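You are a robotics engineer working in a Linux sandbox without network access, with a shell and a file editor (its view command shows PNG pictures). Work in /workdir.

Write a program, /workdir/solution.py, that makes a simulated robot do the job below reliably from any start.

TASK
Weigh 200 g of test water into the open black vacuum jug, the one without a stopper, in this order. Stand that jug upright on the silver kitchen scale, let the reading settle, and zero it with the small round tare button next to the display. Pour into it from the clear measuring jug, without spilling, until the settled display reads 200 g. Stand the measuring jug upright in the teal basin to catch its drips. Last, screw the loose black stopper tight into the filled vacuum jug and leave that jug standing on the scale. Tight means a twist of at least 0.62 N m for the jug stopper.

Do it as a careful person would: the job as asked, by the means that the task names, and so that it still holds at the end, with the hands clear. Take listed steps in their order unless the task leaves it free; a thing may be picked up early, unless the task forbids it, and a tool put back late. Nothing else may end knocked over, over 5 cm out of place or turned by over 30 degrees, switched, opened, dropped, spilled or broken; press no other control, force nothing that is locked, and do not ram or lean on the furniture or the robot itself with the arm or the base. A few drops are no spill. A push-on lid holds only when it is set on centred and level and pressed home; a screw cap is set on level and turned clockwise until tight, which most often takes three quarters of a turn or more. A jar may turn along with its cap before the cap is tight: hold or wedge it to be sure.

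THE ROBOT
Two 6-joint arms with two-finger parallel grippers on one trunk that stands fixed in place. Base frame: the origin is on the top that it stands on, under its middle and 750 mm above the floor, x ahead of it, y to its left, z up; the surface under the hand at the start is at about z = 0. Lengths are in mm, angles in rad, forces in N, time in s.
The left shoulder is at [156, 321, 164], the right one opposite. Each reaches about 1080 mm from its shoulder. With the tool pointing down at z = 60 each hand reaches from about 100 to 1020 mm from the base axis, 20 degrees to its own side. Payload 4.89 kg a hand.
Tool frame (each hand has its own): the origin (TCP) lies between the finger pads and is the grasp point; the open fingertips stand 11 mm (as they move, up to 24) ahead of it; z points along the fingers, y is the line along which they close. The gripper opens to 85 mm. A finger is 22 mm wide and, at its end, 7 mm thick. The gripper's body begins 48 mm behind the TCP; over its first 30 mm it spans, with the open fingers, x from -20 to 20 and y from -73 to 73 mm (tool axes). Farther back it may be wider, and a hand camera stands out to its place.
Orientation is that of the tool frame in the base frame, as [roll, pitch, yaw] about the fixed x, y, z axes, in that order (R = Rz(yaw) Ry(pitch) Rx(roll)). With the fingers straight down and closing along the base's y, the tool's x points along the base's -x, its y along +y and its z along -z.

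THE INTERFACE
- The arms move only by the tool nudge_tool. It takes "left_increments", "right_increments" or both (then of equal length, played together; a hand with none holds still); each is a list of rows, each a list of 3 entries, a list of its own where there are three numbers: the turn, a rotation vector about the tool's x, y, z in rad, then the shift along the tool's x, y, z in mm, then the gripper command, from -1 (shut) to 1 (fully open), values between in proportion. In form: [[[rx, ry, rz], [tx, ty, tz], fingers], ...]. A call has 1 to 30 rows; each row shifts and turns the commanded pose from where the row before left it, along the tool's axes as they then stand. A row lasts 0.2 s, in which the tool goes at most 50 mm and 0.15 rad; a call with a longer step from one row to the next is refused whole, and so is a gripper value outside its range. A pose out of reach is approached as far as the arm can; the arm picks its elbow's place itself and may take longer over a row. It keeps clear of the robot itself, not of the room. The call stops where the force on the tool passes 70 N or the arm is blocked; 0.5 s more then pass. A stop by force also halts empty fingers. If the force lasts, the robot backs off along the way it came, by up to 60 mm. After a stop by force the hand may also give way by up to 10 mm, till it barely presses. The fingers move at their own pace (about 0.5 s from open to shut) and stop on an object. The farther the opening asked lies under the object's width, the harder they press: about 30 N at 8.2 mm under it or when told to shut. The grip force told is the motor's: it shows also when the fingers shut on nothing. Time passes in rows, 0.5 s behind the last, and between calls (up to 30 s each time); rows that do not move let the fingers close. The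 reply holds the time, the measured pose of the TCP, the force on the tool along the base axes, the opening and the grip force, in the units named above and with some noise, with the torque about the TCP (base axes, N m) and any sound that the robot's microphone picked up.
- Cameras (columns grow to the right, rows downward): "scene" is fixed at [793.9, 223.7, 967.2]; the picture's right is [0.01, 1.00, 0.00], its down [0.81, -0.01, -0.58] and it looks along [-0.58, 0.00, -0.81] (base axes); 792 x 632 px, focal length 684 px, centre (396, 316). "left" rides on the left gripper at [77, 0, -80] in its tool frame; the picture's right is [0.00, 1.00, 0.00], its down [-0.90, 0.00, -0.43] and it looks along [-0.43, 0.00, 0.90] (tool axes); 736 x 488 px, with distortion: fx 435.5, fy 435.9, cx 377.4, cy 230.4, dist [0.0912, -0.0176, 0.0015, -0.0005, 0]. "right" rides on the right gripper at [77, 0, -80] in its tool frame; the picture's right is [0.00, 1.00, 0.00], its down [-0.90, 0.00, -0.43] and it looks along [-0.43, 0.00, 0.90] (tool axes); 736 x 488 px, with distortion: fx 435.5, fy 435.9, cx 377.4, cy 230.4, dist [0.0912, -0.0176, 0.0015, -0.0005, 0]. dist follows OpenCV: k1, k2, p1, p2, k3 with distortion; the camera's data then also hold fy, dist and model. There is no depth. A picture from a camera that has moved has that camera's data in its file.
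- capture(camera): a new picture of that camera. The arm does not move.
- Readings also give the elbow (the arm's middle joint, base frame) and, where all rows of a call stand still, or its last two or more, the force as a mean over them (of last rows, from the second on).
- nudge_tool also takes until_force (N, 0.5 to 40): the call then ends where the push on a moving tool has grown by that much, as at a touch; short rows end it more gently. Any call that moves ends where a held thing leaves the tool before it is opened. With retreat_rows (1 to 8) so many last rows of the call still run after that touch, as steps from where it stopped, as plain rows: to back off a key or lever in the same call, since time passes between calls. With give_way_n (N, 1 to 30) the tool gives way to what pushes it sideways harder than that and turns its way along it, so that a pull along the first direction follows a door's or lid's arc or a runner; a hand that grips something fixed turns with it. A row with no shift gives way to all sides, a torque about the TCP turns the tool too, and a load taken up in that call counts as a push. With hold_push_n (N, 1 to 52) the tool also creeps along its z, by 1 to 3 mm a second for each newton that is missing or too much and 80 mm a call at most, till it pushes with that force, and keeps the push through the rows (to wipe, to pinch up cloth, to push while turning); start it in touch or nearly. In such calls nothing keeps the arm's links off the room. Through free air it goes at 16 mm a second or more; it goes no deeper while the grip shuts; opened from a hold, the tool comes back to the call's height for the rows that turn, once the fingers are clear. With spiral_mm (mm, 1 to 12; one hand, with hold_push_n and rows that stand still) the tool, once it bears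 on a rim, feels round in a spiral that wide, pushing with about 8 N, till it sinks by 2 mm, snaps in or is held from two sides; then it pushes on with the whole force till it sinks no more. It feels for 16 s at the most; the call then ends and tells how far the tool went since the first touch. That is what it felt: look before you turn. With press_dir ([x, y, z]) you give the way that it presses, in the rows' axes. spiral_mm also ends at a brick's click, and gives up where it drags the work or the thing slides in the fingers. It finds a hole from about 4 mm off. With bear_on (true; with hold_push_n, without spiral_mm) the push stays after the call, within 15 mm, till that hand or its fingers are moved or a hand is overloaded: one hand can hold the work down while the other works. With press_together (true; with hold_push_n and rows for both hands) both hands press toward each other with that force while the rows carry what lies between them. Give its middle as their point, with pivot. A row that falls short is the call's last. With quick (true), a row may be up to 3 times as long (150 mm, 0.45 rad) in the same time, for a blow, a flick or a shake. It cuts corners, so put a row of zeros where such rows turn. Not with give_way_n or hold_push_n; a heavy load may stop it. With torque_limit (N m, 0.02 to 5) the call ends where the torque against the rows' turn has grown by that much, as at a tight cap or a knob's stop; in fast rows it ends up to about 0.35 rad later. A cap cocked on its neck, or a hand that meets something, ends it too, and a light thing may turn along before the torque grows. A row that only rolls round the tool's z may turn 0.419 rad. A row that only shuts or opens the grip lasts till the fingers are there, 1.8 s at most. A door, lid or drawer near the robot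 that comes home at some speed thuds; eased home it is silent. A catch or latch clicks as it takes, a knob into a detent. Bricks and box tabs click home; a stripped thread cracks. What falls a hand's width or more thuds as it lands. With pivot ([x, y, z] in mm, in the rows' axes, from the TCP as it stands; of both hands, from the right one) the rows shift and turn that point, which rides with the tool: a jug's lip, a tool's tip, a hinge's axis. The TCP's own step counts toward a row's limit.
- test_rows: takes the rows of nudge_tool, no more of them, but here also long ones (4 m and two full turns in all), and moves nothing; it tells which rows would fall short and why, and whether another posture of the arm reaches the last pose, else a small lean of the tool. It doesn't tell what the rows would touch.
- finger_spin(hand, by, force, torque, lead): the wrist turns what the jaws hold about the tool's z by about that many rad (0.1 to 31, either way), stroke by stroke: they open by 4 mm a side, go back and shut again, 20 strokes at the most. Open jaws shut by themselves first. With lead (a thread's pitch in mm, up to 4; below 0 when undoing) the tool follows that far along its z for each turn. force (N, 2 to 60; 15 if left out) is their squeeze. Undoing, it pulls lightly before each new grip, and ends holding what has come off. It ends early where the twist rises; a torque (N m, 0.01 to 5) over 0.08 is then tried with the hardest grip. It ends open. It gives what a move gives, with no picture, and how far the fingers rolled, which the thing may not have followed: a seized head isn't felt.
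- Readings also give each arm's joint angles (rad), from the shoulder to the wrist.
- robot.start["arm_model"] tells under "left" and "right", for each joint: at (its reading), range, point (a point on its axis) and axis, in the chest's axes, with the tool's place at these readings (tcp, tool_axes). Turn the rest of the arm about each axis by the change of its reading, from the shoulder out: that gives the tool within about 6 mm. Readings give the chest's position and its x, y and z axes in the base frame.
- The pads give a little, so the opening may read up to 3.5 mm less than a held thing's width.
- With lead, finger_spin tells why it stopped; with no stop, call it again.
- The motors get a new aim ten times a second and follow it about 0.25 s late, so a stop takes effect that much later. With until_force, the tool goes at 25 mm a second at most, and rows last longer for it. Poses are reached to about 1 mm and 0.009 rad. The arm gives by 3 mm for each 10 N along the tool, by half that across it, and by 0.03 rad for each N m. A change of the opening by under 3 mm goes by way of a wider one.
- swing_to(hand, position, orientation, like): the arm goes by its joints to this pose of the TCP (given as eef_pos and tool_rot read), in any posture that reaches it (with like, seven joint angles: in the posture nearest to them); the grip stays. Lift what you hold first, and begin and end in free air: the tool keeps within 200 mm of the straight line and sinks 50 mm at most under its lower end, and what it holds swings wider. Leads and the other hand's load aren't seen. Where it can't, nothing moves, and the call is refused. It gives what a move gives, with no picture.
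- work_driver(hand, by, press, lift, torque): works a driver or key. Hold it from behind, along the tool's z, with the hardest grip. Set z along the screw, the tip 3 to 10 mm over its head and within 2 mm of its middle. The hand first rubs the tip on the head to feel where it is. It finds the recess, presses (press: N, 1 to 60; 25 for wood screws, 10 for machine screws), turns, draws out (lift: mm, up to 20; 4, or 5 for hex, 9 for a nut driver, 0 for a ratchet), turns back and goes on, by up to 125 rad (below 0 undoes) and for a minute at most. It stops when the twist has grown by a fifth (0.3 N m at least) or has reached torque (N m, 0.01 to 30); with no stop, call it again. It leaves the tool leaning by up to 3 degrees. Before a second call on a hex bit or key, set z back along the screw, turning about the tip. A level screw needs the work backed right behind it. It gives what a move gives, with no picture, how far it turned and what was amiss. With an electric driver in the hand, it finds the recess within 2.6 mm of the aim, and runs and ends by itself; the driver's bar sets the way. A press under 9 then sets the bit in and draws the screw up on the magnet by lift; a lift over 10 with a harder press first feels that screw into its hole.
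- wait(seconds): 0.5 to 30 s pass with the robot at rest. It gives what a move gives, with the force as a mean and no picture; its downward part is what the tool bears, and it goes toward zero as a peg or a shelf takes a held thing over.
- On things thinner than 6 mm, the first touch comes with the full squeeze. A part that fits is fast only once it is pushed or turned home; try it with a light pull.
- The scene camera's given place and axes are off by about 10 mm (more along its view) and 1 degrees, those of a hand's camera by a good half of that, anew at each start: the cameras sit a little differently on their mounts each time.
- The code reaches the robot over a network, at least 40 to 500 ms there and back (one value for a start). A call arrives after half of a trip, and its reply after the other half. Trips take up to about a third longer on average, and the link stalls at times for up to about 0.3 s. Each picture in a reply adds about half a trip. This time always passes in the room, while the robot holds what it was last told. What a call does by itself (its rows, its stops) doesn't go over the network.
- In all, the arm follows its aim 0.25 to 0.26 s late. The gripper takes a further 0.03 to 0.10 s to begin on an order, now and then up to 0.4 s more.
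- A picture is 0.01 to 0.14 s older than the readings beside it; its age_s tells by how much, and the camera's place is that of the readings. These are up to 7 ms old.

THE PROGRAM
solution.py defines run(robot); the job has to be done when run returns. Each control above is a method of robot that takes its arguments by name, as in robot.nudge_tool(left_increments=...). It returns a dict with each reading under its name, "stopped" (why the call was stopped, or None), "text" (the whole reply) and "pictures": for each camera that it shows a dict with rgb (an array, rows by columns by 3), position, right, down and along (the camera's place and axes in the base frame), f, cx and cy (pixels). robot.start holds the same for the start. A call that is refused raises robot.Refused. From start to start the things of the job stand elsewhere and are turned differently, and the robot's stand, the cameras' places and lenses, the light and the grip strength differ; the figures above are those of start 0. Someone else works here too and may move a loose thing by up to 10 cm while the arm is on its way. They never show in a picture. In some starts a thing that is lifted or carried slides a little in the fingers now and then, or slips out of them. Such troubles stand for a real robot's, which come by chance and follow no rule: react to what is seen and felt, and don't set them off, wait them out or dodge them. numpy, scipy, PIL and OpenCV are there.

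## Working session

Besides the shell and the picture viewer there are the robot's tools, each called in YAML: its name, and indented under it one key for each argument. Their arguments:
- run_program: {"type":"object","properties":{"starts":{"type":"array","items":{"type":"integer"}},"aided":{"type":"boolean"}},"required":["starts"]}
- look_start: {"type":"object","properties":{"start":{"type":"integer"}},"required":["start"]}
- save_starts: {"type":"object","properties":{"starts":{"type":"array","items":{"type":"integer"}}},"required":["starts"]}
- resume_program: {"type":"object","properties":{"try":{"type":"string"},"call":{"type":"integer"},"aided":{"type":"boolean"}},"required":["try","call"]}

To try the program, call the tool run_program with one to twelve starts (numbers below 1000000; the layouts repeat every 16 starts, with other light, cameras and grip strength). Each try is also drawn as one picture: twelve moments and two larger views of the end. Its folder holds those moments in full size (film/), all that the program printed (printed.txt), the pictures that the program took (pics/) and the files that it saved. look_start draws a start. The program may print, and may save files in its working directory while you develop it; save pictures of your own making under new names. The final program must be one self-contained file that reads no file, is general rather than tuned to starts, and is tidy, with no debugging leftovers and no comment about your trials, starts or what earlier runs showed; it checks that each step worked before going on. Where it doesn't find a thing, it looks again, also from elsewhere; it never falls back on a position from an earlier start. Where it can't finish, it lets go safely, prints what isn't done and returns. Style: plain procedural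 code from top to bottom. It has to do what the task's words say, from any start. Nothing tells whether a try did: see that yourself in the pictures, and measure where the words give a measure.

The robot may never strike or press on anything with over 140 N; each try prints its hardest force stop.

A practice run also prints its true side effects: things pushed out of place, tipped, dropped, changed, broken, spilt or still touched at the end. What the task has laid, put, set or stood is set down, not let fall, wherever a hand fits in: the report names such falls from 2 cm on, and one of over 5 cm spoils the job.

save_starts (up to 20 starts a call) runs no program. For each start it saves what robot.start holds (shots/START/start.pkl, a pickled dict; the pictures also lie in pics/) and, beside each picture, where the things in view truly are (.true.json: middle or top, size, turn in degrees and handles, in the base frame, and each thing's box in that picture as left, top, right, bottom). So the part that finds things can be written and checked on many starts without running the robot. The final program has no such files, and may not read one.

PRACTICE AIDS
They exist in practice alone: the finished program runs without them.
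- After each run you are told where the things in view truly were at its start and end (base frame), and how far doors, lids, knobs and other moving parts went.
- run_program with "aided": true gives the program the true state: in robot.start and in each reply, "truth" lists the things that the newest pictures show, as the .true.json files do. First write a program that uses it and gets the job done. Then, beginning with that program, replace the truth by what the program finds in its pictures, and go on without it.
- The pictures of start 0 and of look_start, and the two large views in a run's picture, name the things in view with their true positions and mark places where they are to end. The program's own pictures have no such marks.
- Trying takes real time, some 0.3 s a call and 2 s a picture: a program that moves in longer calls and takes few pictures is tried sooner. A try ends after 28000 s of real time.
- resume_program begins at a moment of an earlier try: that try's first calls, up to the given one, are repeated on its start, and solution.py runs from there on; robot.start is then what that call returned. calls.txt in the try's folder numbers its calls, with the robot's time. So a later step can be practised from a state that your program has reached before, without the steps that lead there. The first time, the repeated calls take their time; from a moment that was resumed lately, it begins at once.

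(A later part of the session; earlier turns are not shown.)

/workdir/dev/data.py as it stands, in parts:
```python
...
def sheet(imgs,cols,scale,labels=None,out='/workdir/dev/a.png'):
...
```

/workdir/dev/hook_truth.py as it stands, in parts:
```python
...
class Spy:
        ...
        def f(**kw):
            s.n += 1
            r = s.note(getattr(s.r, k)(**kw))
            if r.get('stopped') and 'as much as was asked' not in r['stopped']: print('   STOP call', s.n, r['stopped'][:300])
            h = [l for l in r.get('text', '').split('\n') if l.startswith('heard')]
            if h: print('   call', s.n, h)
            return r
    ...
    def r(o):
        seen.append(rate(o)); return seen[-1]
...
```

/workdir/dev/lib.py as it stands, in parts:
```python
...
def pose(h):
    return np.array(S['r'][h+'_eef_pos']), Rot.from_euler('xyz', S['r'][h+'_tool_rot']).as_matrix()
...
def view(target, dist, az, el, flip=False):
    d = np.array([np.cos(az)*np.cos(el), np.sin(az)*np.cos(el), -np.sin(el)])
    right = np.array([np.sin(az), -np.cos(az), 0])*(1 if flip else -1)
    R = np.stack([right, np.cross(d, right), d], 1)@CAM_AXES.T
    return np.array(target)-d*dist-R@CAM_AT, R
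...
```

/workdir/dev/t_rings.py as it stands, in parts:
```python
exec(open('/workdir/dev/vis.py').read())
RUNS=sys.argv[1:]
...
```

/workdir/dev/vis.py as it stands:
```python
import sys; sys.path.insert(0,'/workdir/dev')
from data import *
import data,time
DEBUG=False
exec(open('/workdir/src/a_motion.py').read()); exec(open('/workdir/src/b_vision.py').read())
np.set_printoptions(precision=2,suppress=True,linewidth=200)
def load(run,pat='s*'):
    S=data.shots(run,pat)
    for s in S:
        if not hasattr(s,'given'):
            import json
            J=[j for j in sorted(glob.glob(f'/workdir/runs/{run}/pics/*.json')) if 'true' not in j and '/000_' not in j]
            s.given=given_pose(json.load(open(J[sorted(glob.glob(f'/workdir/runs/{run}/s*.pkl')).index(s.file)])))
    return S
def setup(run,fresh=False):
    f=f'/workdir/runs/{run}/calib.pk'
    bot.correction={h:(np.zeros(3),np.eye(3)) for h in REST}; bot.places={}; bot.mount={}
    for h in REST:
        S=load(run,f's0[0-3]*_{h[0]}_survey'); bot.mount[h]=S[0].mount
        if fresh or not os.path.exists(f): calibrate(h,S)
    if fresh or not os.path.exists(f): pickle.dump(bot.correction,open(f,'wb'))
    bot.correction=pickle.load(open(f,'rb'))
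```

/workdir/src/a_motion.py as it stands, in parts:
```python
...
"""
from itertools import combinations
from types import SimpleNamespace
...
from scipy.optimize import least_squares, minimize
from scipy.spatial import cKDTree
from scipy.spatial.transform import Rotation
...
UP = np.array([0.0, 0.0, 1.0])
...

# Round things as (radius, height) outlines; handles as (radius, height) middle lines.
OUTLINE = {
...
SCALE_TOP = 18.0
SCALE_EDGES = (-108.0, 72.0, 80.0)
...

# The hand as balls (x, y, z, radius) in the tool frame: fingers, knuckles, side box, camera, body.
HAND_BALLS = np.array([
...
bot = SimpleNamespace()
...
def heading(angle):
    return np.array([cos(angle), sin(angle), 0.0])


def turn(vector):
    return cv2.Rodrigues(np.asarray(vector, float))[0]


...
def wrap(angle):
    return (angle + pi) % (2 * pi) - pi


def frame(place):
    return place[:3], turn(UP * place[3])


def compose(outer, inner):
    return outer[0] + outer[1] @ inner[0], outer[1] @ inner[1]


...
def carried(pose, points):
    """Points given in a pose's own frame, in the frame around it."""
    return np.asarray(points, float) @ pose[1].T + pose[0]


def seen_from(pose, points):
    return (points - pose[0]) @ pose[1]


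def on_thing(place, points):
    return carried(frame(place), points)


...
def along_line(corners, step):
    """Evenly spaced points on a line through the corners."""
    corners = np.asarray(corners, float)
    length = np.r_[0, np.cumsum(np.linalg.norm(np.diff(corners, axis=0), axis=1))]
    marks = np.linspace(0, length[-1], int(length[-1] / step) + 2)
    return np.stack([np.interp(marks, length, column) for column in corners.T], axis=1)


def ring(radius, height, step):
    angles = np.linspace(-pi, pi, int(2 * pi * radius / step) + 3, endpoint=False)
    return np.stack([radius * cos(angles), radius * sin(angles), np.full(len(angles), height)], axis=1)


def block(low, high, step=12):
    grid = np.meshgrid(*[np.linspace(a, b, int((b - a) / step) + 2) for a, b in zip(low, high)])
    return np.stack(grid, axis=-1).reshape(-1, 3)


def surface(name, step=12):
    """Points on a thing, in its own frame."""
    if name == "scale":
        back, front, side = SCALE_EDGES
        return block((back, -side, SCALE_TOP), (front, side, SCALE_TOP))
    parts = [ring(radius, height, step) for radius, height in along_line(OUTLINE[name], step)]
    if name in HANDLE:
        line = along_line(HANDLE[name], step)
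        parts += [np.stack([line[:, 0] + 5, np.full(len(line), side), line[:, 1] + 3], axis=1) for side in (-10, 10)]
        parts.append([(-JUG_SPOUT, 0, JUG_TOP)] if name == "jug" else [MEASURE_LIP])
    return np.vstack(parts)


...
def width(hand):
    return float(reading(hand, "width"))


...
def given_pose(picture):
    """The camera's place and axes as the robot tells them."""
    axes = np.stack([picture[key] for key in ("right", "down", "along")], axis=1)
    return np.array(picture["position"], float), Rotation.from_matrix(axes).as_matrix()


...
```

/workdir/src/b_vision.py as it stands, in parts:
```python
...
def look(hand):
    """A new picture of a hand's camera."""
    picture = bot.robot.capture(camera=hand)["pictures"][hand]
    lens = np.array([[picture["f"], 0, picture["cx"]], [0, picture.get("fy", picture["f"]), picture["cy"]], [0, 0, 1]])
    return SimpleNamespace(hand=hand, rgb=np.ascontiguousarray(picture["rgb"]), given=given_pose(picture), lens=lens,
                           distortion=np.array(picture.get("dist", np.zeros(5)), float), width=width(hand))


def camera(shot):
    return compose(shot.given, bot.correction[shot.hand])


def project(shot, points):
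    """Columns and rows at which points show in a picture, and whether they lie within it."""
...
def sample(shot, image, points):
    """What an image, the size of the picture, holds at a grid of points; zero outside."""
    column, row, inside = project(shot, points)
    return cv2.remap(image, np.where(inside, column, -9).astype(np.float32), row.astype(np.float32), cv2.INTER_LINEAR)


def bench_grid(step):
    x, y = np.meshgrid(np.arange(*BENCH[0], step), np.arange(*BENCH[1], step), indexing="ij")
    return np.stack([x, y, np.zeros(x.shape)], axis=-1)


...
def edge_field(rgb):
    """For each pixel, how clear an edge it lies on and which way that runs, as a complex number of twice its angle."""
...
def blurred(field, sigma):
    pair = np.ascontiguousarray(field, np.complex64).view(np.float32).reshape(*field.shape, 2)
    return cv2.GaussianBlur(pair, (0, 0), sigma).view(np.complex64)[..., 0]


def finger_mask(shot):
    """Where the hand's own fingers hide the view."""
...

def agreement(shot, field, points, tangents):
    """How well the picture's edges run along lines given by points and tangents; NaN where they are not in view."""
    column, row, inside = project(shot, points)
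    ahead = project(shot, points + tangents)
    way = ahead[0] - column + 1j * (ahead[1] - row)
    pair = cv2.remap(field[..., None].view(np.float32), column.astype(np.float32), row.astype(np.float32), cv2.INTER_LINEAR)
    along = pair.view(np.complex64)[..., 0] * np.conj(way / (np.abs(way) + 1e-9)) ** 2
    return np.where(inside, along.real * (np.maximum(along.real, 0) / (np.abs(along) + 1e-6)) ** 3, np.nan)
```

View /workdir/dev/b.png

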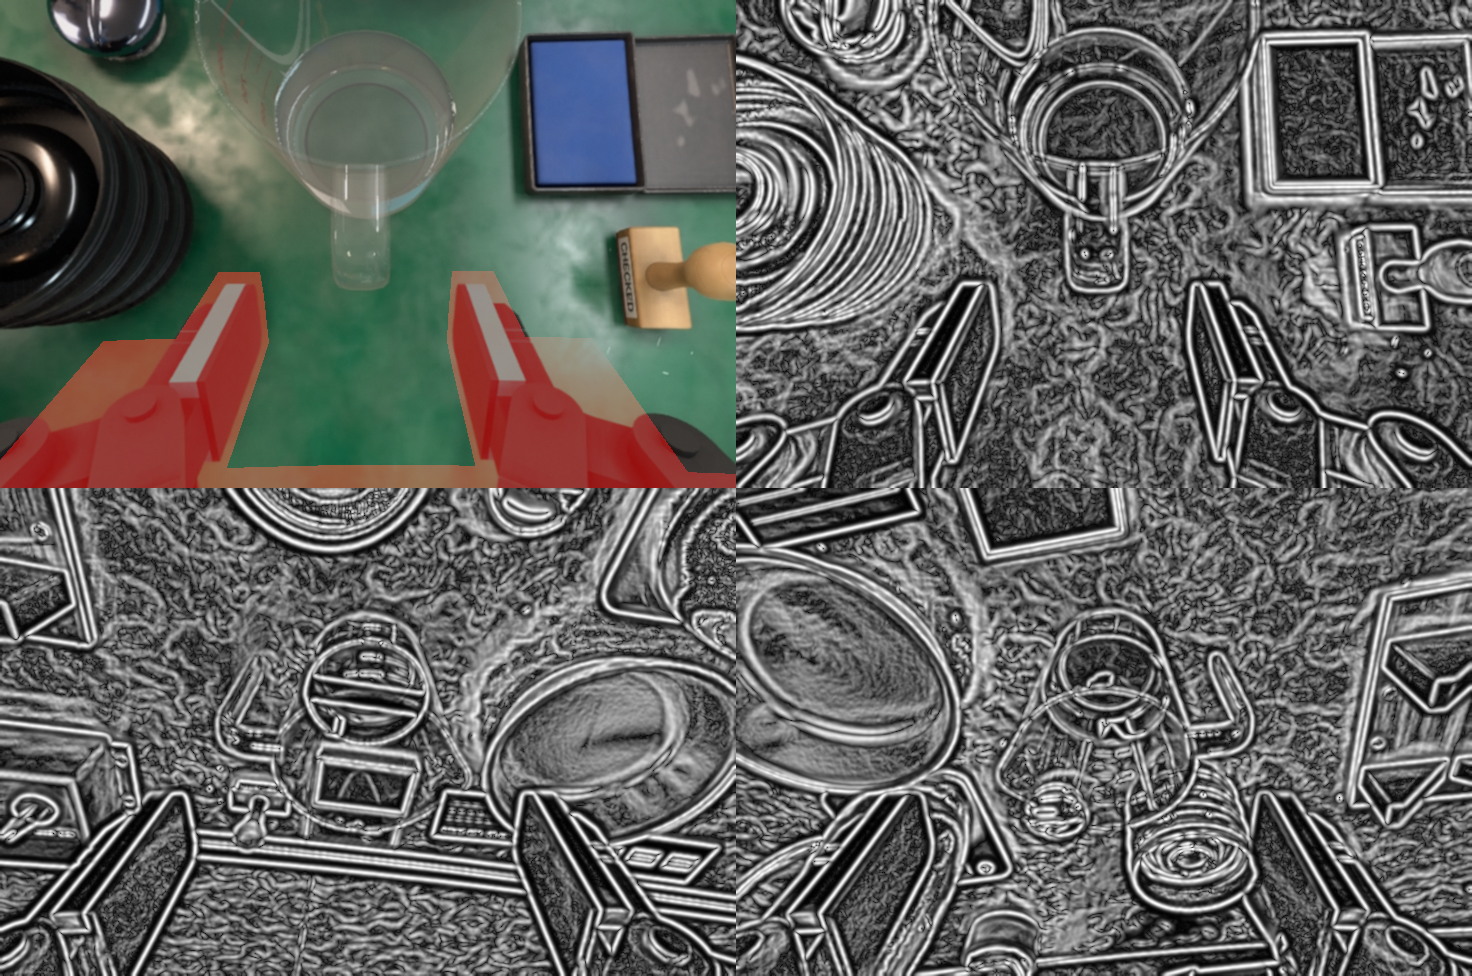

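```bash
cd /workdir && cat > /tmp/t.py <<'E'
exec(open('/workdir/dev/vis.py').read())
def rect(s,place,kind,c,u,v,res,edge=False):
    a,b=np.meshgrid(np.arange(u[0],u[1],res),np.arange(v[1],v[0],-res)); k=np.full(a.shape,c)
    P=on_thing(place,np.stack([a,b,k] if kind=='z' else [a,k,b],-1))
    if edge: return sample(s,np.abs(edge_field(s.rgb)).astype(np.float32),P)*255
    return 255*(sample(s,s.rgb,P)/255.)**0.7
def grid(im,u,v,res):
    im=np.ascontiguousarray(np.dstack([im]*3) if im.ndim==2 else im).astype(np.uint8)
    for x in range(-200,200,10):
        for y in range(-200,300,10):
            cv2.circle(im,(int((x-u[0])/res),int((v[1]-y)/res)),2 if x%50==0 and y%50==0 else 0,(255,0,0) if x%50==0 and y%50==0 else (255,255,0),-1)
    return im
A={k:[] for k in 'abcd'}
for run in ('009_start0','009_start2'):
    setup(run)
    for s in load(run,'s0[67]*inspect_measure')+load(run,'s00[68]*'):
        p=s.places['measure']; A['a'].append(rect(s,p,'z',146,(-85,110),(-75,75),.35,True))
        e=seen_from(frame(p),camera(s)[0])
        if abs(e[1])>100: A['b'].append(rect(s,p,'y',0,(40,120),(0,160),.35))
    for s in load(run,'s02[46]*'): A['c'].append(rect(s,s.places['scale'],'z',18.5,(-115,80),(-88,88),.35))
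    for s in load(run,'s0[0-7]*'):
        p=s.places['jug']; e=seen_from(frame(p),camera(s)[0])
        if abs(e[1])>200 and project(s,on_thing(p,(100,0,150)))[2]: A['d'].append(rect(s,p,'y',0,(-80,120),(0,215),.45))
ims=[grid(np.mean(A['a'],0)*1.5-30,(-85,110),(-75,75),.35),grid(np.hstack(A['b'][:1]+A['b'][1:2]),(40,120),(0,160),.35),grid(np.mean(A['c'],0),(-115,80),(-88,88),.35)]+[grid(i,(-80,120),(0,215),.45) for i in A['d'][:3]]
sheet(ims,3,1)
E
python3 /tmp/t.py
```

```text
(no output)
```

View /workdir/dev/a.png

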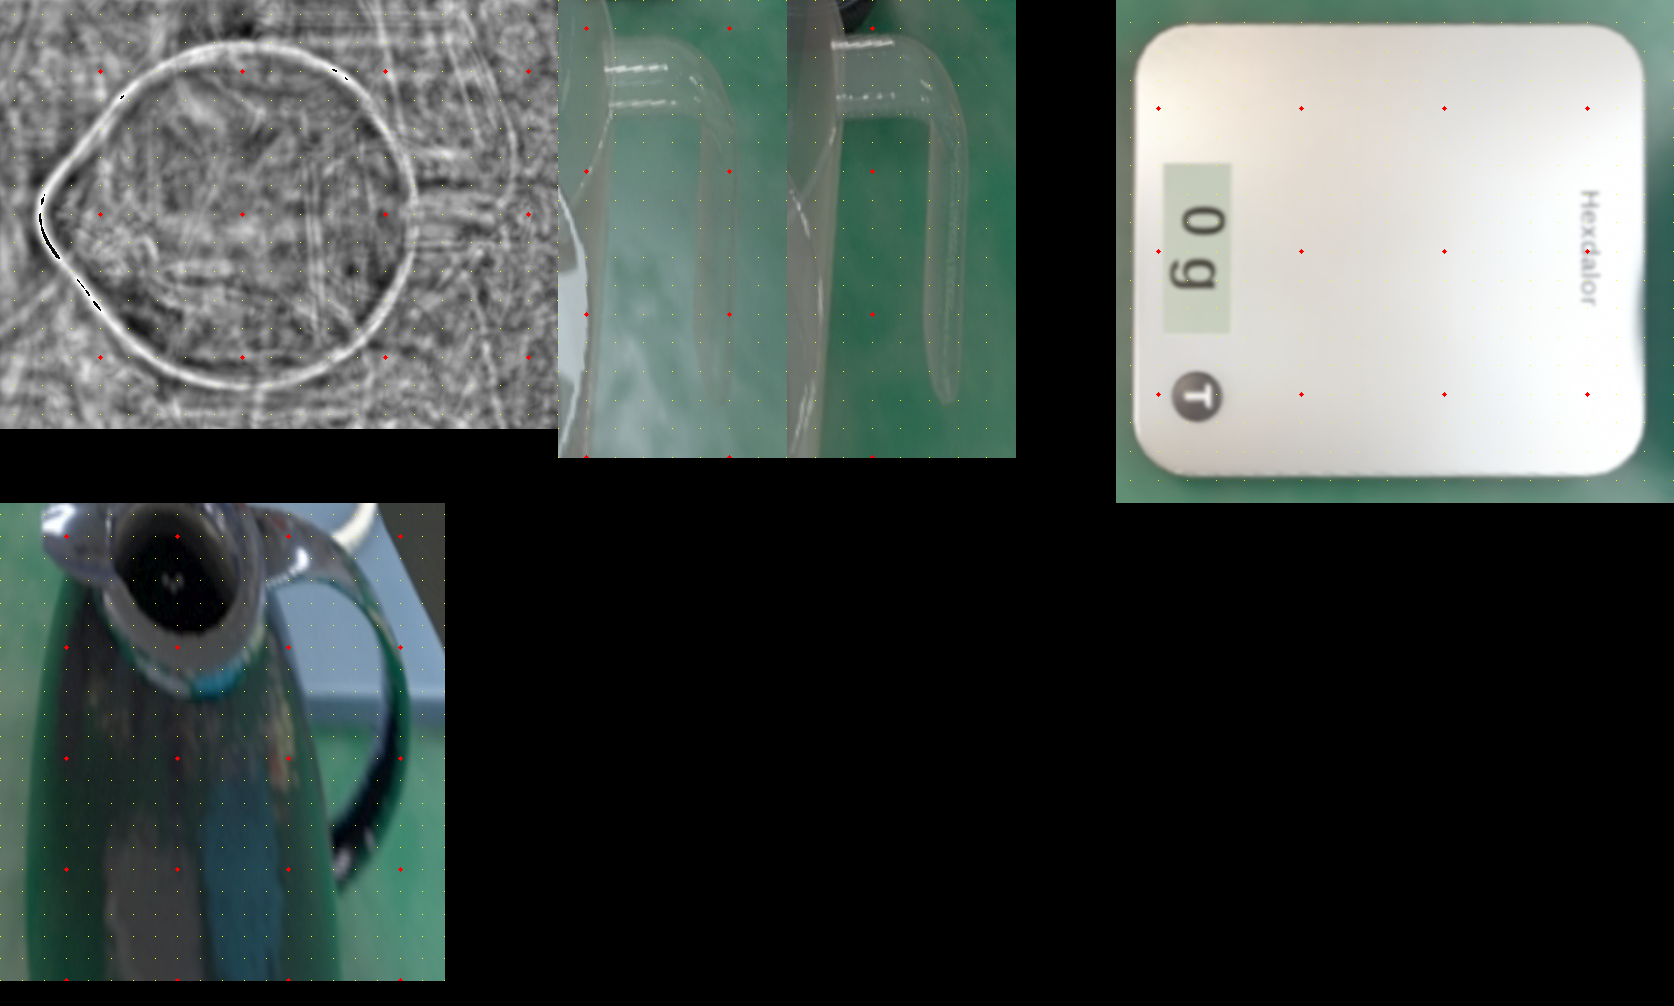

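```bash
cd /workdir && python3 - <<'E'
s=open('src/b_vision.py').read()
s=s[:s.index('def agreement(')]
s+='''def edges_along(shot, points, tangents, blur):
    """The edges at points of a picture, turned so that those along the tangents are real and positive.

    The blur is in mm at the points. Points out of view give NaN.
    """
    if shot.edges is None:
        shot.edges, shot.hidden = {0: edge_field(shot.rgb)}, finger_mask(shot)
        shot.edges[0][shot.hidden] = 0
    level = int(round(blur * shot.lens[0, 0] / np.abs(camera(shot)[0][2] - points[..., 2]).mean()))
    if level not in shot.edges:
        shot.edges[level] = blurred(shot.edges[0], level)
    column, row, inside = project(shot, points)
    ahead = project(shot, points + tangents)
    way = ahead[0] - column + 1j * (ahead[1] - row)
    pair = cv2.remap(shot.edges[level][..., None].view(np.float32), np.atleast_2d(column).astype(np.float32),
                     np.atleast_2d(row).astype(np.float32), cv2.INTER_LINEAR)
    along = pair.view(np.complex64).reshape(way.shape) * np.conj(way / (np.abs(way) + 1e-9)) ** 2
    inside &= ~shot.hidden[np.where(inside, row, 0).astype(int), np.where(inside, column, 0).astype(int)]
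    return np.where(inside, along, np.nan)


def with_tangents(line):
    tangents = np.gradient(line, axis=0)
    return np.c_[line, tangents / np.linalg.norm(tangents, axis=1, keepdims=True)]


def rounded_box(middle, half_x, half_y, radius, step):
    corners = [np.add(middle, (x * (half_x - radius), y * (half_y - radius), 0)) + radius * heading(k * pi / 2 + a)
               for k, (x, y) in enumerate([(1, 1), (-1, 1), (-1, -1), (1, -1)]) for a in np.linspace(0, pi / 2, 5)]
    return along_line(corners + corners[:1], step)


@cache
def fixed_lines(name):
    """The edges that a thing shows from every side, as points with tangents."""
    lines = [ring(radius, height, min(radius / 4, 5)) for radius, height in RINGS[name]]
    if name == "scale":
        lines += [rounded_box(PLATE, *PLATE_HALVES, 17, 7), rounded_box(DISPLAY, *DISPLAY_HALVES, 0.5, 4)]
    if name == "jug":
        lines += [along_line([(-35, 16 * side, 198), (-46, 13.5 * side, 199), (-60, 6 * side, 200), (-60.5, 0, 200)], 2.5)
                  for side in (-1, 1)]
    if name == "measure":
        rim = lines[0]
        rim[:, :2] *= 1 + 0.185 * np.exp(-(np.arctan2(rim[:, 1:2], -rim[:, :1]) / 0.33) ** 2)
    return np.vstack([with_tangents(line) for line in lines])


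def outline(name, eye):
    """The edges that a thing shows to an eye, both in its own frame, as points with tangents."""
    lines = [fixed_lines(name)]
    if name in HANDLE:
        radius, height, spread, rise = with_tangents(along_line(OUTLINE[name], 6)).T
        bearing = (radius + spread / np.maximum(rise, 0.2) * (eye[2] - height)) / max(np.hypot(*eye[:2]), 1)
        for side in (-1, 1):
            angle = np.arctan2(eye[1], eye[0]) + side * np.arccos(np.clip(bearing, -1, 1))
            wall = np.stack([radius * cos(angle), radius * sin(angle), height, spread * cos(angle), spread * sin(angle), rise], axis=1)
            lines.append(wall[(np.abs(bearing) < 1) & (height < 180)])
        bar = with_tangents(np.insert(along_line(HANDLE[name], 3.5), 1, 0, axis=1))
        across = np.cross(bar[:, 3:], eye - bar[:, :3]) * HANDLE_HALVES[name]
        across *= HANDLE_HALVES[name] / np.linalg.norm(across, axis=1, keepdims=True)
        lines += [np.c_[bar[:, :3] + side * across, bar[:, 3:]] for side in (-1, 1)]
    lines = np.vstack(lines)
    if name == "jug":
        radius, height = along_line(OUTLINE[name], 12).T
        share = (height - lines[:, 2:3]) / (eye[2] - lines[:, 2:3])
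        rays = lines[:, None, :2] + share[..., None] * (eye[:2] - lines[:, None, :2])
        lines = lines[~((np.linalg.norm(rays, axis=2) < radius - 1) & (share > 0) & (lines[:, 2:3] < 197)).any(axis=1)]
    return lines


def likeness(name, shots, pose, blur=0.0):
    """How well the pictures show the edges of a thing in this pose, from 0 to 1."""
    total, count, whole = 0.0, 0, 0
    for shot in shots:
        lines = outline(name, seen_from(pose, camera(shot)[0]))
        along = edges_along(shot, carried(pose, lines[:, :3]), lines[:, 3:] @ pose[1].T, blur)
        along = along[np.isfinite(along)]
        total += (np.maximum(along.real, 0) ** 4 / (np.abs(along) + 1e-6) ** 3).sum()
        count, whole = count + len(along), len(lines)
    return total / max(count, 0.6 * whole)


def polish(name, shots, pose, freedoms):
    """The best fitting pose near the given one. The freedoms are shifts (0 to 2) and turns (3 to 5) in the thing's frame."""
    def changed(amounts):
        twist = np.zeros(6)
        twist[freedoms] = amounts
        return compose(pose, (twist[:3], turn(twist[3:] / 80)))

    amounts = np.zeros(len(freedoms))
    for blur in (2.0, 0.0):
        simplex = amounts + np.vstack([np.zeros(len(freedoms)), np.eye(len(freedoms)) * (blur + 0.8)])
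        best = minimize(lambda a: -likeness(name, shots, changed(a), blur), amounts, method="Nelder-Mead",
                        options={"initial_simplex": simplex, "xatol": 0.1 + blur / 5, "fatol": 1, "maxfev": 120})
        amounts = best.x
    return changed(amounts), -best.fun


def ring_peaks(name, shots, grid, count):
    """The places of a grid at which the pictures best show a thing's rings."""
    step, votes = grid[1, 0, 0] - grid[0, 0, 0], 0
    for radius, height in RINGS[name][:2]:
        views = np.array([edges_along(shot, grid + height * UP, heading(0), 0.6 * step) for shot in shots])
        plan = np.conj(np.nansum(views, axis=0)) / (np.isfinite(views).sum(axis=0) + 0.5)
        x, y = np.mgrid[-int(radius / step) - 2:int(radius / step) + 3, -int(radius / step) - 2:int(radius / step) + 3] * step
        band = np.maximum(0, 1 - np.abs(np.hypot(x, y) - radius) / step)
        votes = votes + fftconvolve(plan, -band / band.sum() * np.exp(-2j * np.arctan2(y, x)), mode="same").real
    peaks = np.argwhere(votes == cv2.dilate(votes, np.ones((7, 7))))
    return [grid[i, j] for i, j in sorted(peaks, key=lambda peak: -votes[tuple(peak)])[:count]]


def best_place(name, shots, reach=None):
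    """Where the pictures best show a thing, within reach of its last place or anywhere on the bench, and how well."""
    last = bot.places.get(name)
    if reach is None:
        spots = ring_peaks(name, shots, bench_grid(2.0), 24 if name == "scale" else 6)
    else:
        span = np.arange(-reach - RINGS[name][0][0], reach + RINGS[name][0][0], 2.0)
        grid = last[:3] + np.stack(np.meshgrid(span, span, [0.0], indexing="ij"), axis=-1)[:, :, 0]
        spots = [spot for spot in ring_peaks(name, shots, grid, 8) if np.linalg.norm(spot - last[:3]) < reach][:4]
    angles = np.linspace(-pi, pi, 60, endpoint=False) if name in (*HANDLE, "scale") else [0.0]
    rated = [max((likeness(name, shots, frame(np.r_[spot, angle]), 3.0), *spot, angle) for angle in angles) for spot in spots]
    guesses = [np.array(entry[1:]) for entry in sorted(rated, reverse=True)[:3]] + ([] if reach is None else [last])
    fits = [polish(name, shots, frame(guess), [0, 1, 5] if len(angles) > 1 else [0, 1]) for guess in guesses]
    (position, rotation), quality = max(fits, key=lambda fit: fit[1])
    if DEBUG: bot.fits = fits
    return np.r_[position, np.arctan2(rotation[1, 0], rotation[0, 0])], quality


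'''
s=s.replace('''width=width(hand))''','''width=width(hand), edges=None)''')
open('src/b_vision.py','w').write(s)
s=open('src/a_motion.py').read()
s=s.replace('from itertools import','from functools import cache\nfrom itertools import').replace('from scipy.spatial import','from scipy.signal import fftconvolve\nfrom scipy.spatial import')
a=s.index('# Round things as'); b=s.index('# The hand as balls')
s=s[:a]+'''# Round things as (radius, height) outlines and rings that show clearly; handles as middle lines and half sizes.
OUTLINE = {
    "jug": [(61, 0), (66, 20), (67.5, 50), (62, 100), (53, 150), (46, 170), (37, 189), (39, 195), (30, 200)],
    "measure": [(48.5, 0), (60, 145)],
    "basin": [(78, 0), (110, 56)],
    "stopper": [(27, 0), (35.5, 15), (35.5, 24), (20, 30), (1, 33)],
    "stack": [(60, 0), (60, 108), (1, 108)],
}
RINGS = {
    "jug": [(38, 198.5), (30, 199.5)],
    "measure": [(59.5, 146), (48.5, 0.5), (41.5, 15)],
    "basin": [(110.5, 53)],
    "stopper": [(34.5, 24)],
    "stack": [(56.5, 108), (39, 79), (52, 82), (31.5, 84)],
    "scale": [(8.5, 20.5)],
}
HANDLE = {
    "jug": [(40, 193), (55, 193), (70, 186), (85, 170), (97, 148), (101, 122), (97, 95), (88, 73), (70, 52)],
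    "measure": [(61, 134), (80, 134), (90, 130), (95, 120), (95, 30)],
}
HANDLE_HALVES = {"jug": np.array([4.5, 10.5, 4.5]), "measure": np.array([6.0, 10.5, 6.5])}
JUG_TOP, JUG_SPOUT = 200.0, 60.0
MEASURE_LIP = np.array([-71.0, 0.0, 145.0])

# The scale's own frame has its origin under the tare button.
BUTTON = np.array([0.0, 0.0, 21.0])
PAN = np.array([85.0, 52.0, 18.0])
PLATE, PLATE_HALVES = np.array([67.0, 52.0, 18.0]), (89.2, 79.2)
DISPLAY, DISPLAY_HALVES = np.array([0.0, 52.0, 18.5]), (11.8, 29.8)

'''+s[b:]
s=s.replace('''        back, front, side = SCALE_EDGES
        return block((back, -side, SCALE_TOP), (front, side, SCALE_TOP))''','''        return block(PLATE - (*PLATE_HALVES, 0), PLATE + (*PLATE_HALVES, 0))''')
open('src/a_motion.py','w').write(s)
s=open('dev/vis.py').read()
s=s.replace('''    return S
def setup''','''        s.edges=None
        if not hasattr(s,'v2'): s.places['scale']=s.places['scale']+(-85,-52,0,0)
    return S
def draw(s,name,pose,im=None,col=(255,0,0)):
    im=s.rgb.copy() if im is None else im
    L=outline(name,seen_from(pose,camera(s)[0])); c,r,i=project(s,carried(pose,L[:,:3]))
    for x,y in zip(c[i],r[i]): cv2.circle(im,(int(round(x)),int(round(y))),1,col,-1)
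    return im
def err(p,t,name):
    d=p-t; d[3]=np.degrees(wrap(d[3])) if name in('jug','measure','scale') else 0; return d[[0,1,3]]
def setup''')
open('dev/vis.py','w').write(s)
E
cat > dev/t_find.py <<'E'
exec(open('/workdir/dev/vis.py').read())
for run in sys.argv[1:]:
    setup(run); S=load(run,'s0[0-3]*_survey'); DEBUG=True
    for name in RINGS:
        t=time.time(); p,q=best_place(name,S); T=S[-1].places[name]
        if T is None: continue
        print(run,name,err(p,T,name),'%.2f'%q,'others',[round(float(f[1]),2) for f in bot.fits if np.linalg.norm(f[0][0]-p[:3])>6],'%.1fs'%(time.time()-t))
    DEBUG=False
E
python3 dev/t_find.py 009_start0 009_start2
```

```text
009_start0 jug [-1.51  2.02  1.7 ] 0.46 others [0.18, 0.16] 6.7s
009_start0 measure [-0.83  0.09  0.3 ] 0.43 others [0.21, 0.2] 4.3s
009_start0 basin [-0.85  0.81  0.  ] 0.82 others [0.25, 0.19] 0.7s
009_start0 stopper [-0.91  0.9   0.  ] 0.49 others [0.27, 0.22] 0.5s
009_start0 stack [ 0.11 -0.23  0.  ] 0.59 others [0.29, 0.15] 0.9s
009_start0 scale [-1.44  0.63 -0.13] 0.72 others [0.32, 0.38] 3.3s
009_start2 jug [-0.46  0.56 -1.26] 0.36 others [0.16, 0.13] 6.1s
009_start2 measure [-1.24 -0.27  0.08] 0.47 others [0.22, 0.21] 4.5s
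009_start2 basin [-0.78  0.13  0.  ] 0.82 others [0.22, 0.19] 0.8s
009_start2 stopper [-1.28  0.38  0.  ] 0.49 others [0.26, 0.26] 0.7s
009_start2 stack [-0.55 -0.33  0.  ] 0.65 others [0.3, 0.24] 1.2s
009_start2 scale [-0.99  0.53 -0.05] 0.75 others [0.31, 0.29] 3.9s
```

```bash
cd /workdir && cat > dev/t_local.py <<'E'
exec(open('/workdir/dev/vis.py').read())
ims=[];L=[]
rng=np.random.default_rng(0)
CASES=[('scale','s0*inspect_scale'),('scale','s0*tare'),('jug','s*inspect_jug'),('jug','s0[34]*stand_jug*'),('measure','s*inspect_measure'),('measure','s08[0-7]_r_pour'),('basin','s*basin'),('stopper','s*inspect_stopper'),('stopper','s15[0-6]*screw*'),('jug','s16[23]*screw*'),('jug','s10[24]_l*'),('scale','s10[24]_l*')]
for run in sys.argv[1:]:
    setup(run)
    for name,pat in CASES:
        out=[]
        for k,s in enumerate(load(run,pat)):
            T=s.places[name]
            if name=='jug' and T[2] not in(0,18): continue
            bot.places[name]=T+np.r_[rng.normal(0,3,2),0,rng.normal(0,.05)]
            t=time.time(); p,q=best_place(name,[s],15); out.append('%s %.2f'%(np.round(err(p,T,name),1),q))
            if k==0 and run==sys.argv[-1]: ims.append(draw(s,name,frame(p))); L.append(s.file[-30:])
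        print(run,name,pat,' '.join(out),'%.1fs'%(time.time()-t))
sheet(ims,4,0.62,L)
E
python3 dev/t_local.py 009_start0 009_start2
```

```text
009_start0 scale s0*inspect_scale [-1.9  1.  -0.1] 0.75 [-2.   0.8 -0.2] 0.85 0.1s
009_start0 scale s0*tare [-1.9  1.  -0.4] 0.64 [-2.2  0.9 -0.4] 0.64 0.2s
009_start0 jug s*inspect_jug [-1.   1.   0.2] 0.43 [-1.   1.1  2.2] 0.44 [-0.7  0.7 -1.1] 0.45 [0.3 0.2 2. ] 0.44 [0.1 0.2 1.7] 0.47 [0.5 0.2 1.8] 0.45 [ 0.2 -0.2  1.7] 0.42 0.3s
009_start0 jug s0[34]*stand_jug* [-0.6  1.2 -0.2] 0.39 [ -2.2   0.5 180. ] 0.40 0.3s
009_start0 measure s*inspect_measure [ 0.6 -0.3  0.3] 0.37 [-0.5 -0.5  0.1] 0.52 [-0.1 -0.6 -0.1] 0.57 0.2s
009_start0 measure s08[0-7]_r_pour [  0.2  -0.1 171.3] 0.53 [  -0.    -0.1 -160.8] 0.51 [-0.3  0.1 19.1] 0.56 0.2s
009_start0 basin s*basin [-0.5 -0.6  0. ] 0.78 [-0.2 -0.2  0. ] 0.81 0.1s
009_start0 stopper s*inspect_stopper [ 1.1 -1.7  0. ] 0.58 [ 0.3 -0.3  0. ] 0.74 0.1s
009_start0 stopper s15[0-6]*screw* [ 0.7 -0.9  0. ] 0.69 [ 0.  -0.9  0. ] 0.58 0.1s
009_start0 jug s16[23]*screw* [ 0.8 -0.4 -0. ] 0.36 0.3s
009_start0 jug s10[24]_l* [-0.3 -0.9 12.8] 0.34 0.4s
009_start0 scale s10[24]_l* [-2.3  1.  -0.2] 0.59 0.1s
009_start2 scale s0*inspect_scale [-1.3  1.  -0.3] 0.75 [-1.3  1.  -0.2] 0.85 0.1s
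009_start2 scale s0*tare [-0.9  1.  -0.4] 0.61 [-1.3  1.6 -0.6] 0.61 0.1s
009_start2 jug s*inspect_jug [0.1 0.5 1.2] 0.45 [-0.9  0.7 -0.4] 0.41 [0.1 0.  0.8] 0.42 [-0.2  0.6  1.4] 0.44 [-0.5  0.8  1.5] 0.49 [-0.5  0.5  1.3] 0.48 [-1.6  0.6  0.5] 0.40 0.3s
009_start2 jug s0[34]*stand_jug* [ 0.2  0.4 -0.6] 0.41 [-0.7  2.2 -0.3] 0.43 0.4s
009_start2 measure s*inspect_measure [-0.9 -0.4  0.6] 0.39 [-0.8 -1.  -0.2] 0.51 [-0.7 -0.7  0. ] 0.54 0.2s
009_start2 measure s08[0-7]_r_pour [ -0.2  -0.4 174.9] 0.52 [  -0.2   -0.  -155.3] 0.47 0.3s
009_start2 basin s*basin [-1.1 -0.4  0. ] 0.71 [-0.9 -0.4  0. ] 0.78 0.1s
009_start2 stopper s*inspect_stopper [-1.1 -1.4  0. ] 0.54 [-0.6 -0.2  0. ] 0.67 0.1s
009_start2 stopper s15[0-6]*screw* [0.2 0.1 0. ] 0.73 [-0.  -0.1  0. ] 0.64 0.1s
009_start2 jug s16[23]*screw* [-0.3 -0.2 -0.2] 0.35 0.6s
009_start2 jug s10[24]_l* [-0.5  0.8  5.7] 0.38 0.6s
009_start2 scale s10[24]_l* [-1.9  1.  -0.5] 0.59 0.1s
```

View /workdir/dev/a.png

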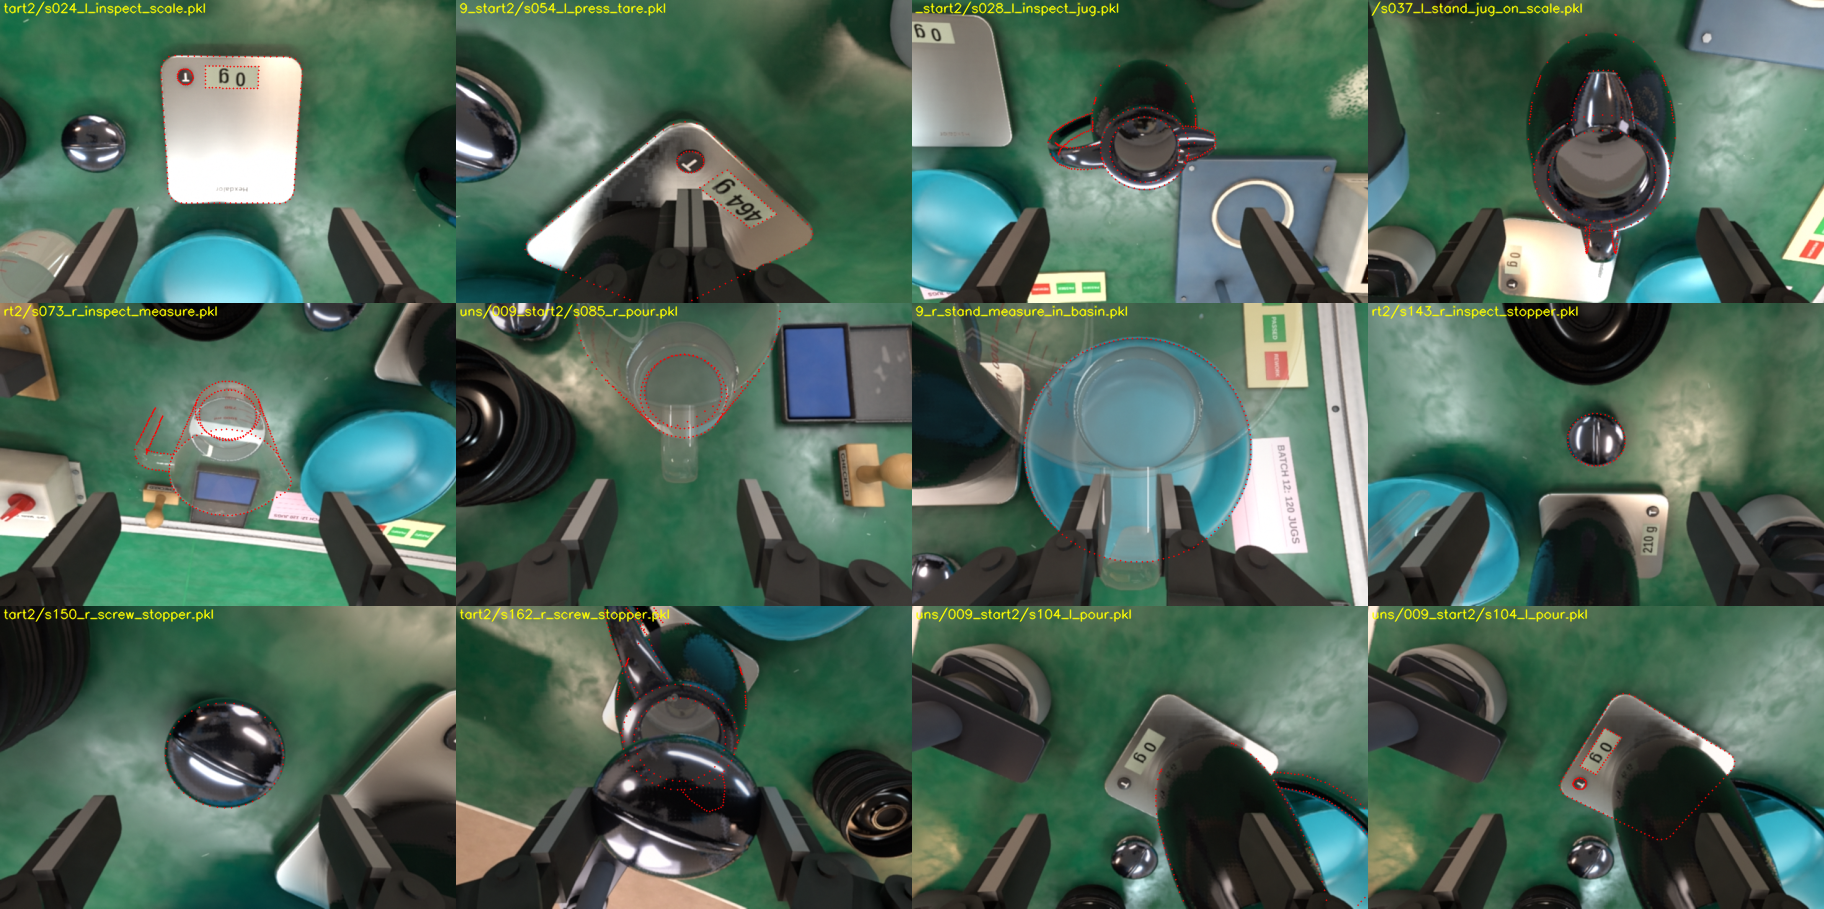

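```bash
cd /workdir
cat > dev/ocr_data.py <<'E'
exec(open('/workdir/dev/vis.py').read())
def face(s,pose,px=4):
    v,u=np.mgrid[-14:14:1/px,-34:34:1/px]
    return sample(s,s.rgb,carried(pose,DISPLAY+np.stack([-v,-u,0*u],-1)))
D=[]
setup('009_start0')
lab='0 0 3 11 14 27 32 43 49 59 65 74 76 90 95 107 110 125 129 143 145 156 163 171 175 186 190 202 205 215 218 225 222 231 235 246 249 257 258 267'.split()
for f,l in zip(sorted(glob.glob('/workdir/runs/007_start0/d??_?.pkl')),lab):
    d=pickle.load(open(f,'rb'))
    s=SimpleNamespace(hand='left',rgb=d['rgb'],given=given_pose(d),lens=np.array([[d['f'],0,d['cx']],[0,d['fy'],d['cy']],[0,0,1]]),distortion=d['dist'],width=85,edges=None)
    D.append((face(s,polish('scale',[s],frame(np.array([173.,125,0,0])),[0,1,5])),l))
for run in ('009_start0','009_start2'):
    setup(run)
    for s in load(run,'s0*tare')+load(run,'s1*_l_pour')+load(run,'s04[89]*'):
        D.append((face(s,polish('scale',[s],frame(s.places['scale']),[0,1,5])),'?'))
pickle.dump(D,open('/workdir/dev/ocr.pk','wb'))
sheet([d[0] for d in D],7,0.85,[f'{k} {d[1]}' for k,d in enumerate(D)])
E
python3 dev/ocr_data.py
```

```text
(no output)
```

View /workdir/dev/a.png

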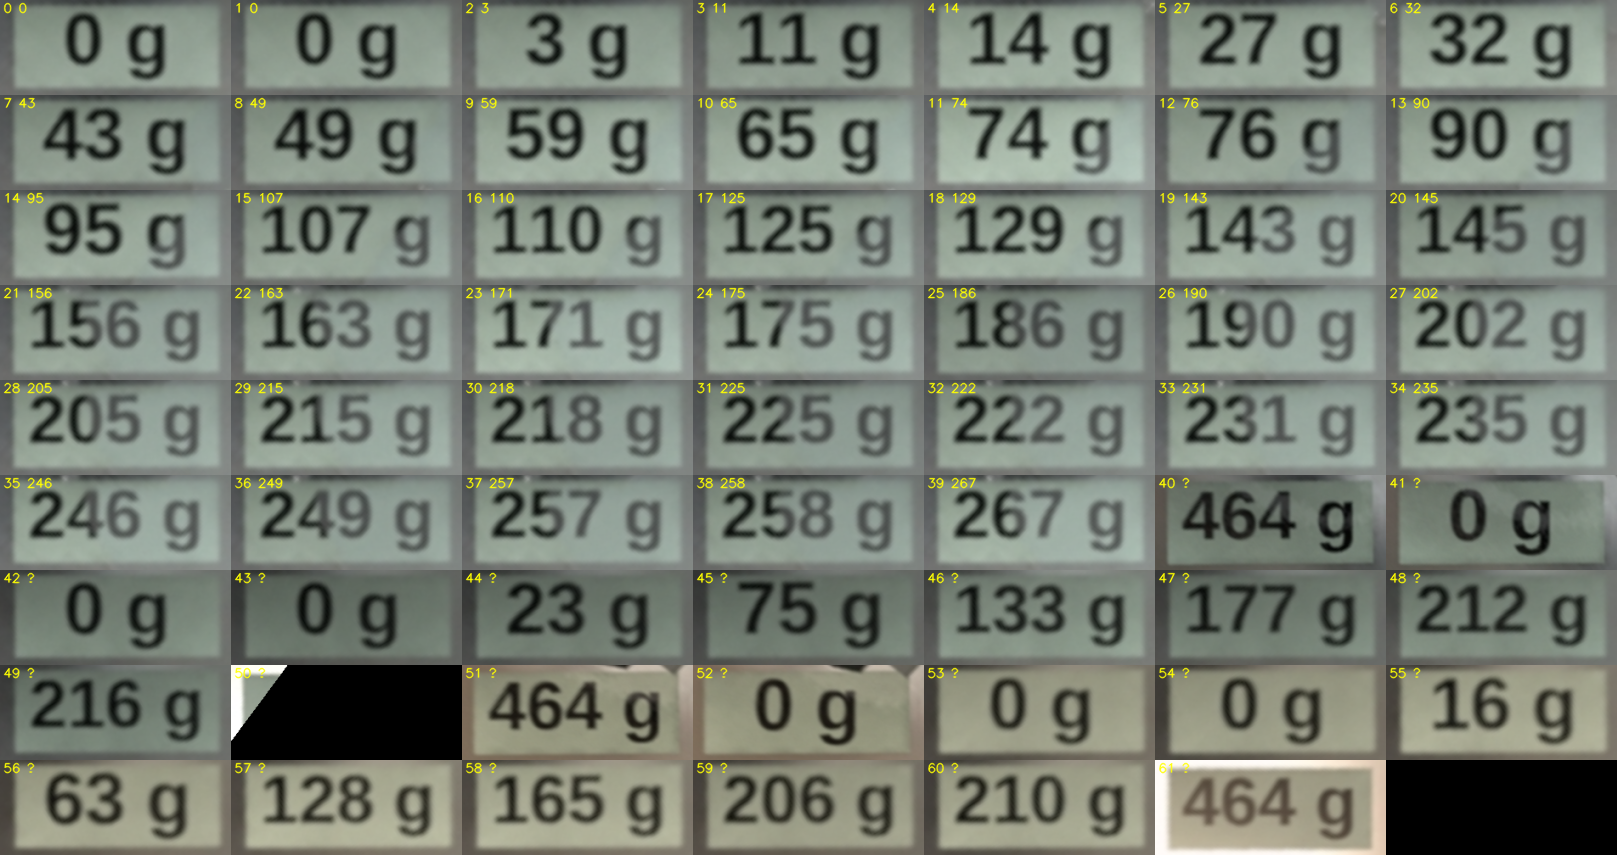

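```bash
cd /workdir && cat > dev/ocr_make.py <<'E'
exec(open('/workdir/dev/vis.py').read())
D=pickle.load(open('/workdir/dev/ocr.pk','rb'))
lab='464 0 0 0 23 75 133 177 212 216 x 464 0 0 0 16 63 128 165 206 210 464'.split()
D=[(d[0],d[1] if k<40 else lab[k-40]) for k,d in enumerate(D)]; D=[d for d in D if d[1]!='x']
def cell(im,u,v,p):   # 30 x 45 samples, pitch = 30
    r,c=np.mgrid[0:45,0:30].astype(np.float32); g=cv2.cvtColor(im,cv2.COLOR_RGB2GRAY).astype(np.float32)
    x=cv2.remap(g,(((c-14.5)*p/30+u+34)*4).astype(np.float32),(((r-22)*p/30+v+14)*4).astype(np.float32),cv2.INTER_LINEAR)
    return (x.mean()-x)/x.std()
def cells(d,par):
    du,dv,p=par; n=len(d[1])
    return [(ch,cell(d[0],du+(k+.5-(n+1.6)/2+(0.55 if ch=='g' else 0))*p,dv,p)) for k,ch in enumerate(d[1]+'g')]
P=[np.array([0,-2.,11.65 if len(d[1])<3 else 11]) for d in D]
for it in range(4):
    T={}
    for d,par in zip(D,P):
        for ch,c in cells(d,par): T.setdefault(ch,[]).append(c)
    T={k:np.mean(v,0) for k,v in T.items()}
    P=[minimize(lambda q:-sum((c*T[ch]).mean() for ch,c in cells(d,q)),par,method='Nelder-Mead',options=dict(initial_simplex=par+np.vstack([np.zeros(3),np.diag([.5,.5,.15])]),xatol=.02,fatol=1)).x for d,par in zip(D,P)]
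for n in(1,2,3): A=np.array([p for d,p in zip(D,P) if len(d[1])==n]); print(n,A.mean(0),A.std(0))
rows=['']*15
for ch in '0123456789g':
    t=cv2.resize(T[ch],(10,15),interpolation=cv2.INTER_AREA); t=(t-np.percentile(t,15))/(np.percentile(t,92)-np.percentile(t,15))
    for r in range(15): rows[r]+=''.join(' .+#'[int(np.clip(v*4-.2,0,3))] for v in t[r])
print('\n'.join(f'    "{r}",' for r in rows))
E
python3 dev/ocr_make.py
```

```text
1 [-0.02 -1.93 11.83] [0.31 0.16 0.02]
2 [ 0.09 -2.06 11.87] [0.16 0.09 0.05]
3 [-0.03 -1.97 11.03] [0.2  0.17 0.03]
    "   ....      ...      .....     ..++.        ...   .++...+.    ....   ..+++..+.   ..++..    .....             ",
    " .+####+    .###.    .#####+   .#####+.     .###.  +######+   +####+  +########. .######.  .#####+            ",
    " +##++##.  +####.   .###++##. .###++##+     +###.  ###.....  .##++##. .+++++###. ###..+#+  ###.+##.           ",
    " ##.  +#+ .++.##.   .##.  +#+ .##.  +#+    .####   ##.       ##+  ...       +#+ .##.  .## .##.  +#+   .... .. ",
    ".##.  .##  . .##.    .    +#+       +#+   .#++##   ##.      .##.           .#+  .##.  .#+ .##   .##  .###++##.",
    ".##   .##     ##.        .##.      .##.   +#..##   ######+  .##.+++.      .##.   .##..##. .##   .##  ##+  +##.",
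    ".##   .##.    ##.       .+#+     .###.   .#+ .##   ####+##+ .#######.     +#+     #####+  .##+  +##..##.   ##.",
    ".##   .##.    ##.      .##+      .+##+. .#+  .##   .+.  .##..##+  +##    .##.    +##..+#.  +###+###..##    +#.",
    ".##   .##     ##.     .##+          +#+ +#+  .##.        ##..##.  .##.   +##    .##.  .##.  .++..## .##    +#.",
    " ##.  .#+     ##.    .##+      .    .##.#########+       ##..##.   ##.   ##+    .##    ##.      .#+ .##    +#.",
    " +#.  +#+     ##.    ##+      .##.  .## .+++++##+. ++.  .##. +#.  .##   .##.    .##.  .##. ..   +#.  ##.  .##.",
    " .##++##   ..+##+.. .###++++.  ###++##+      .##   ###++##+  .##++##+   .##      ##+..##+  +##++#+   +##+++##.",
    "  .####.   +######+ .#######+  .+####+        #+   .+####+    .####+    .#+      .+####+    +###+     ++++.+#.",
    "    ..                            ..                  ..         .                  ..        .            +#.",
    "                                                                                                     .+.   ## ",
```

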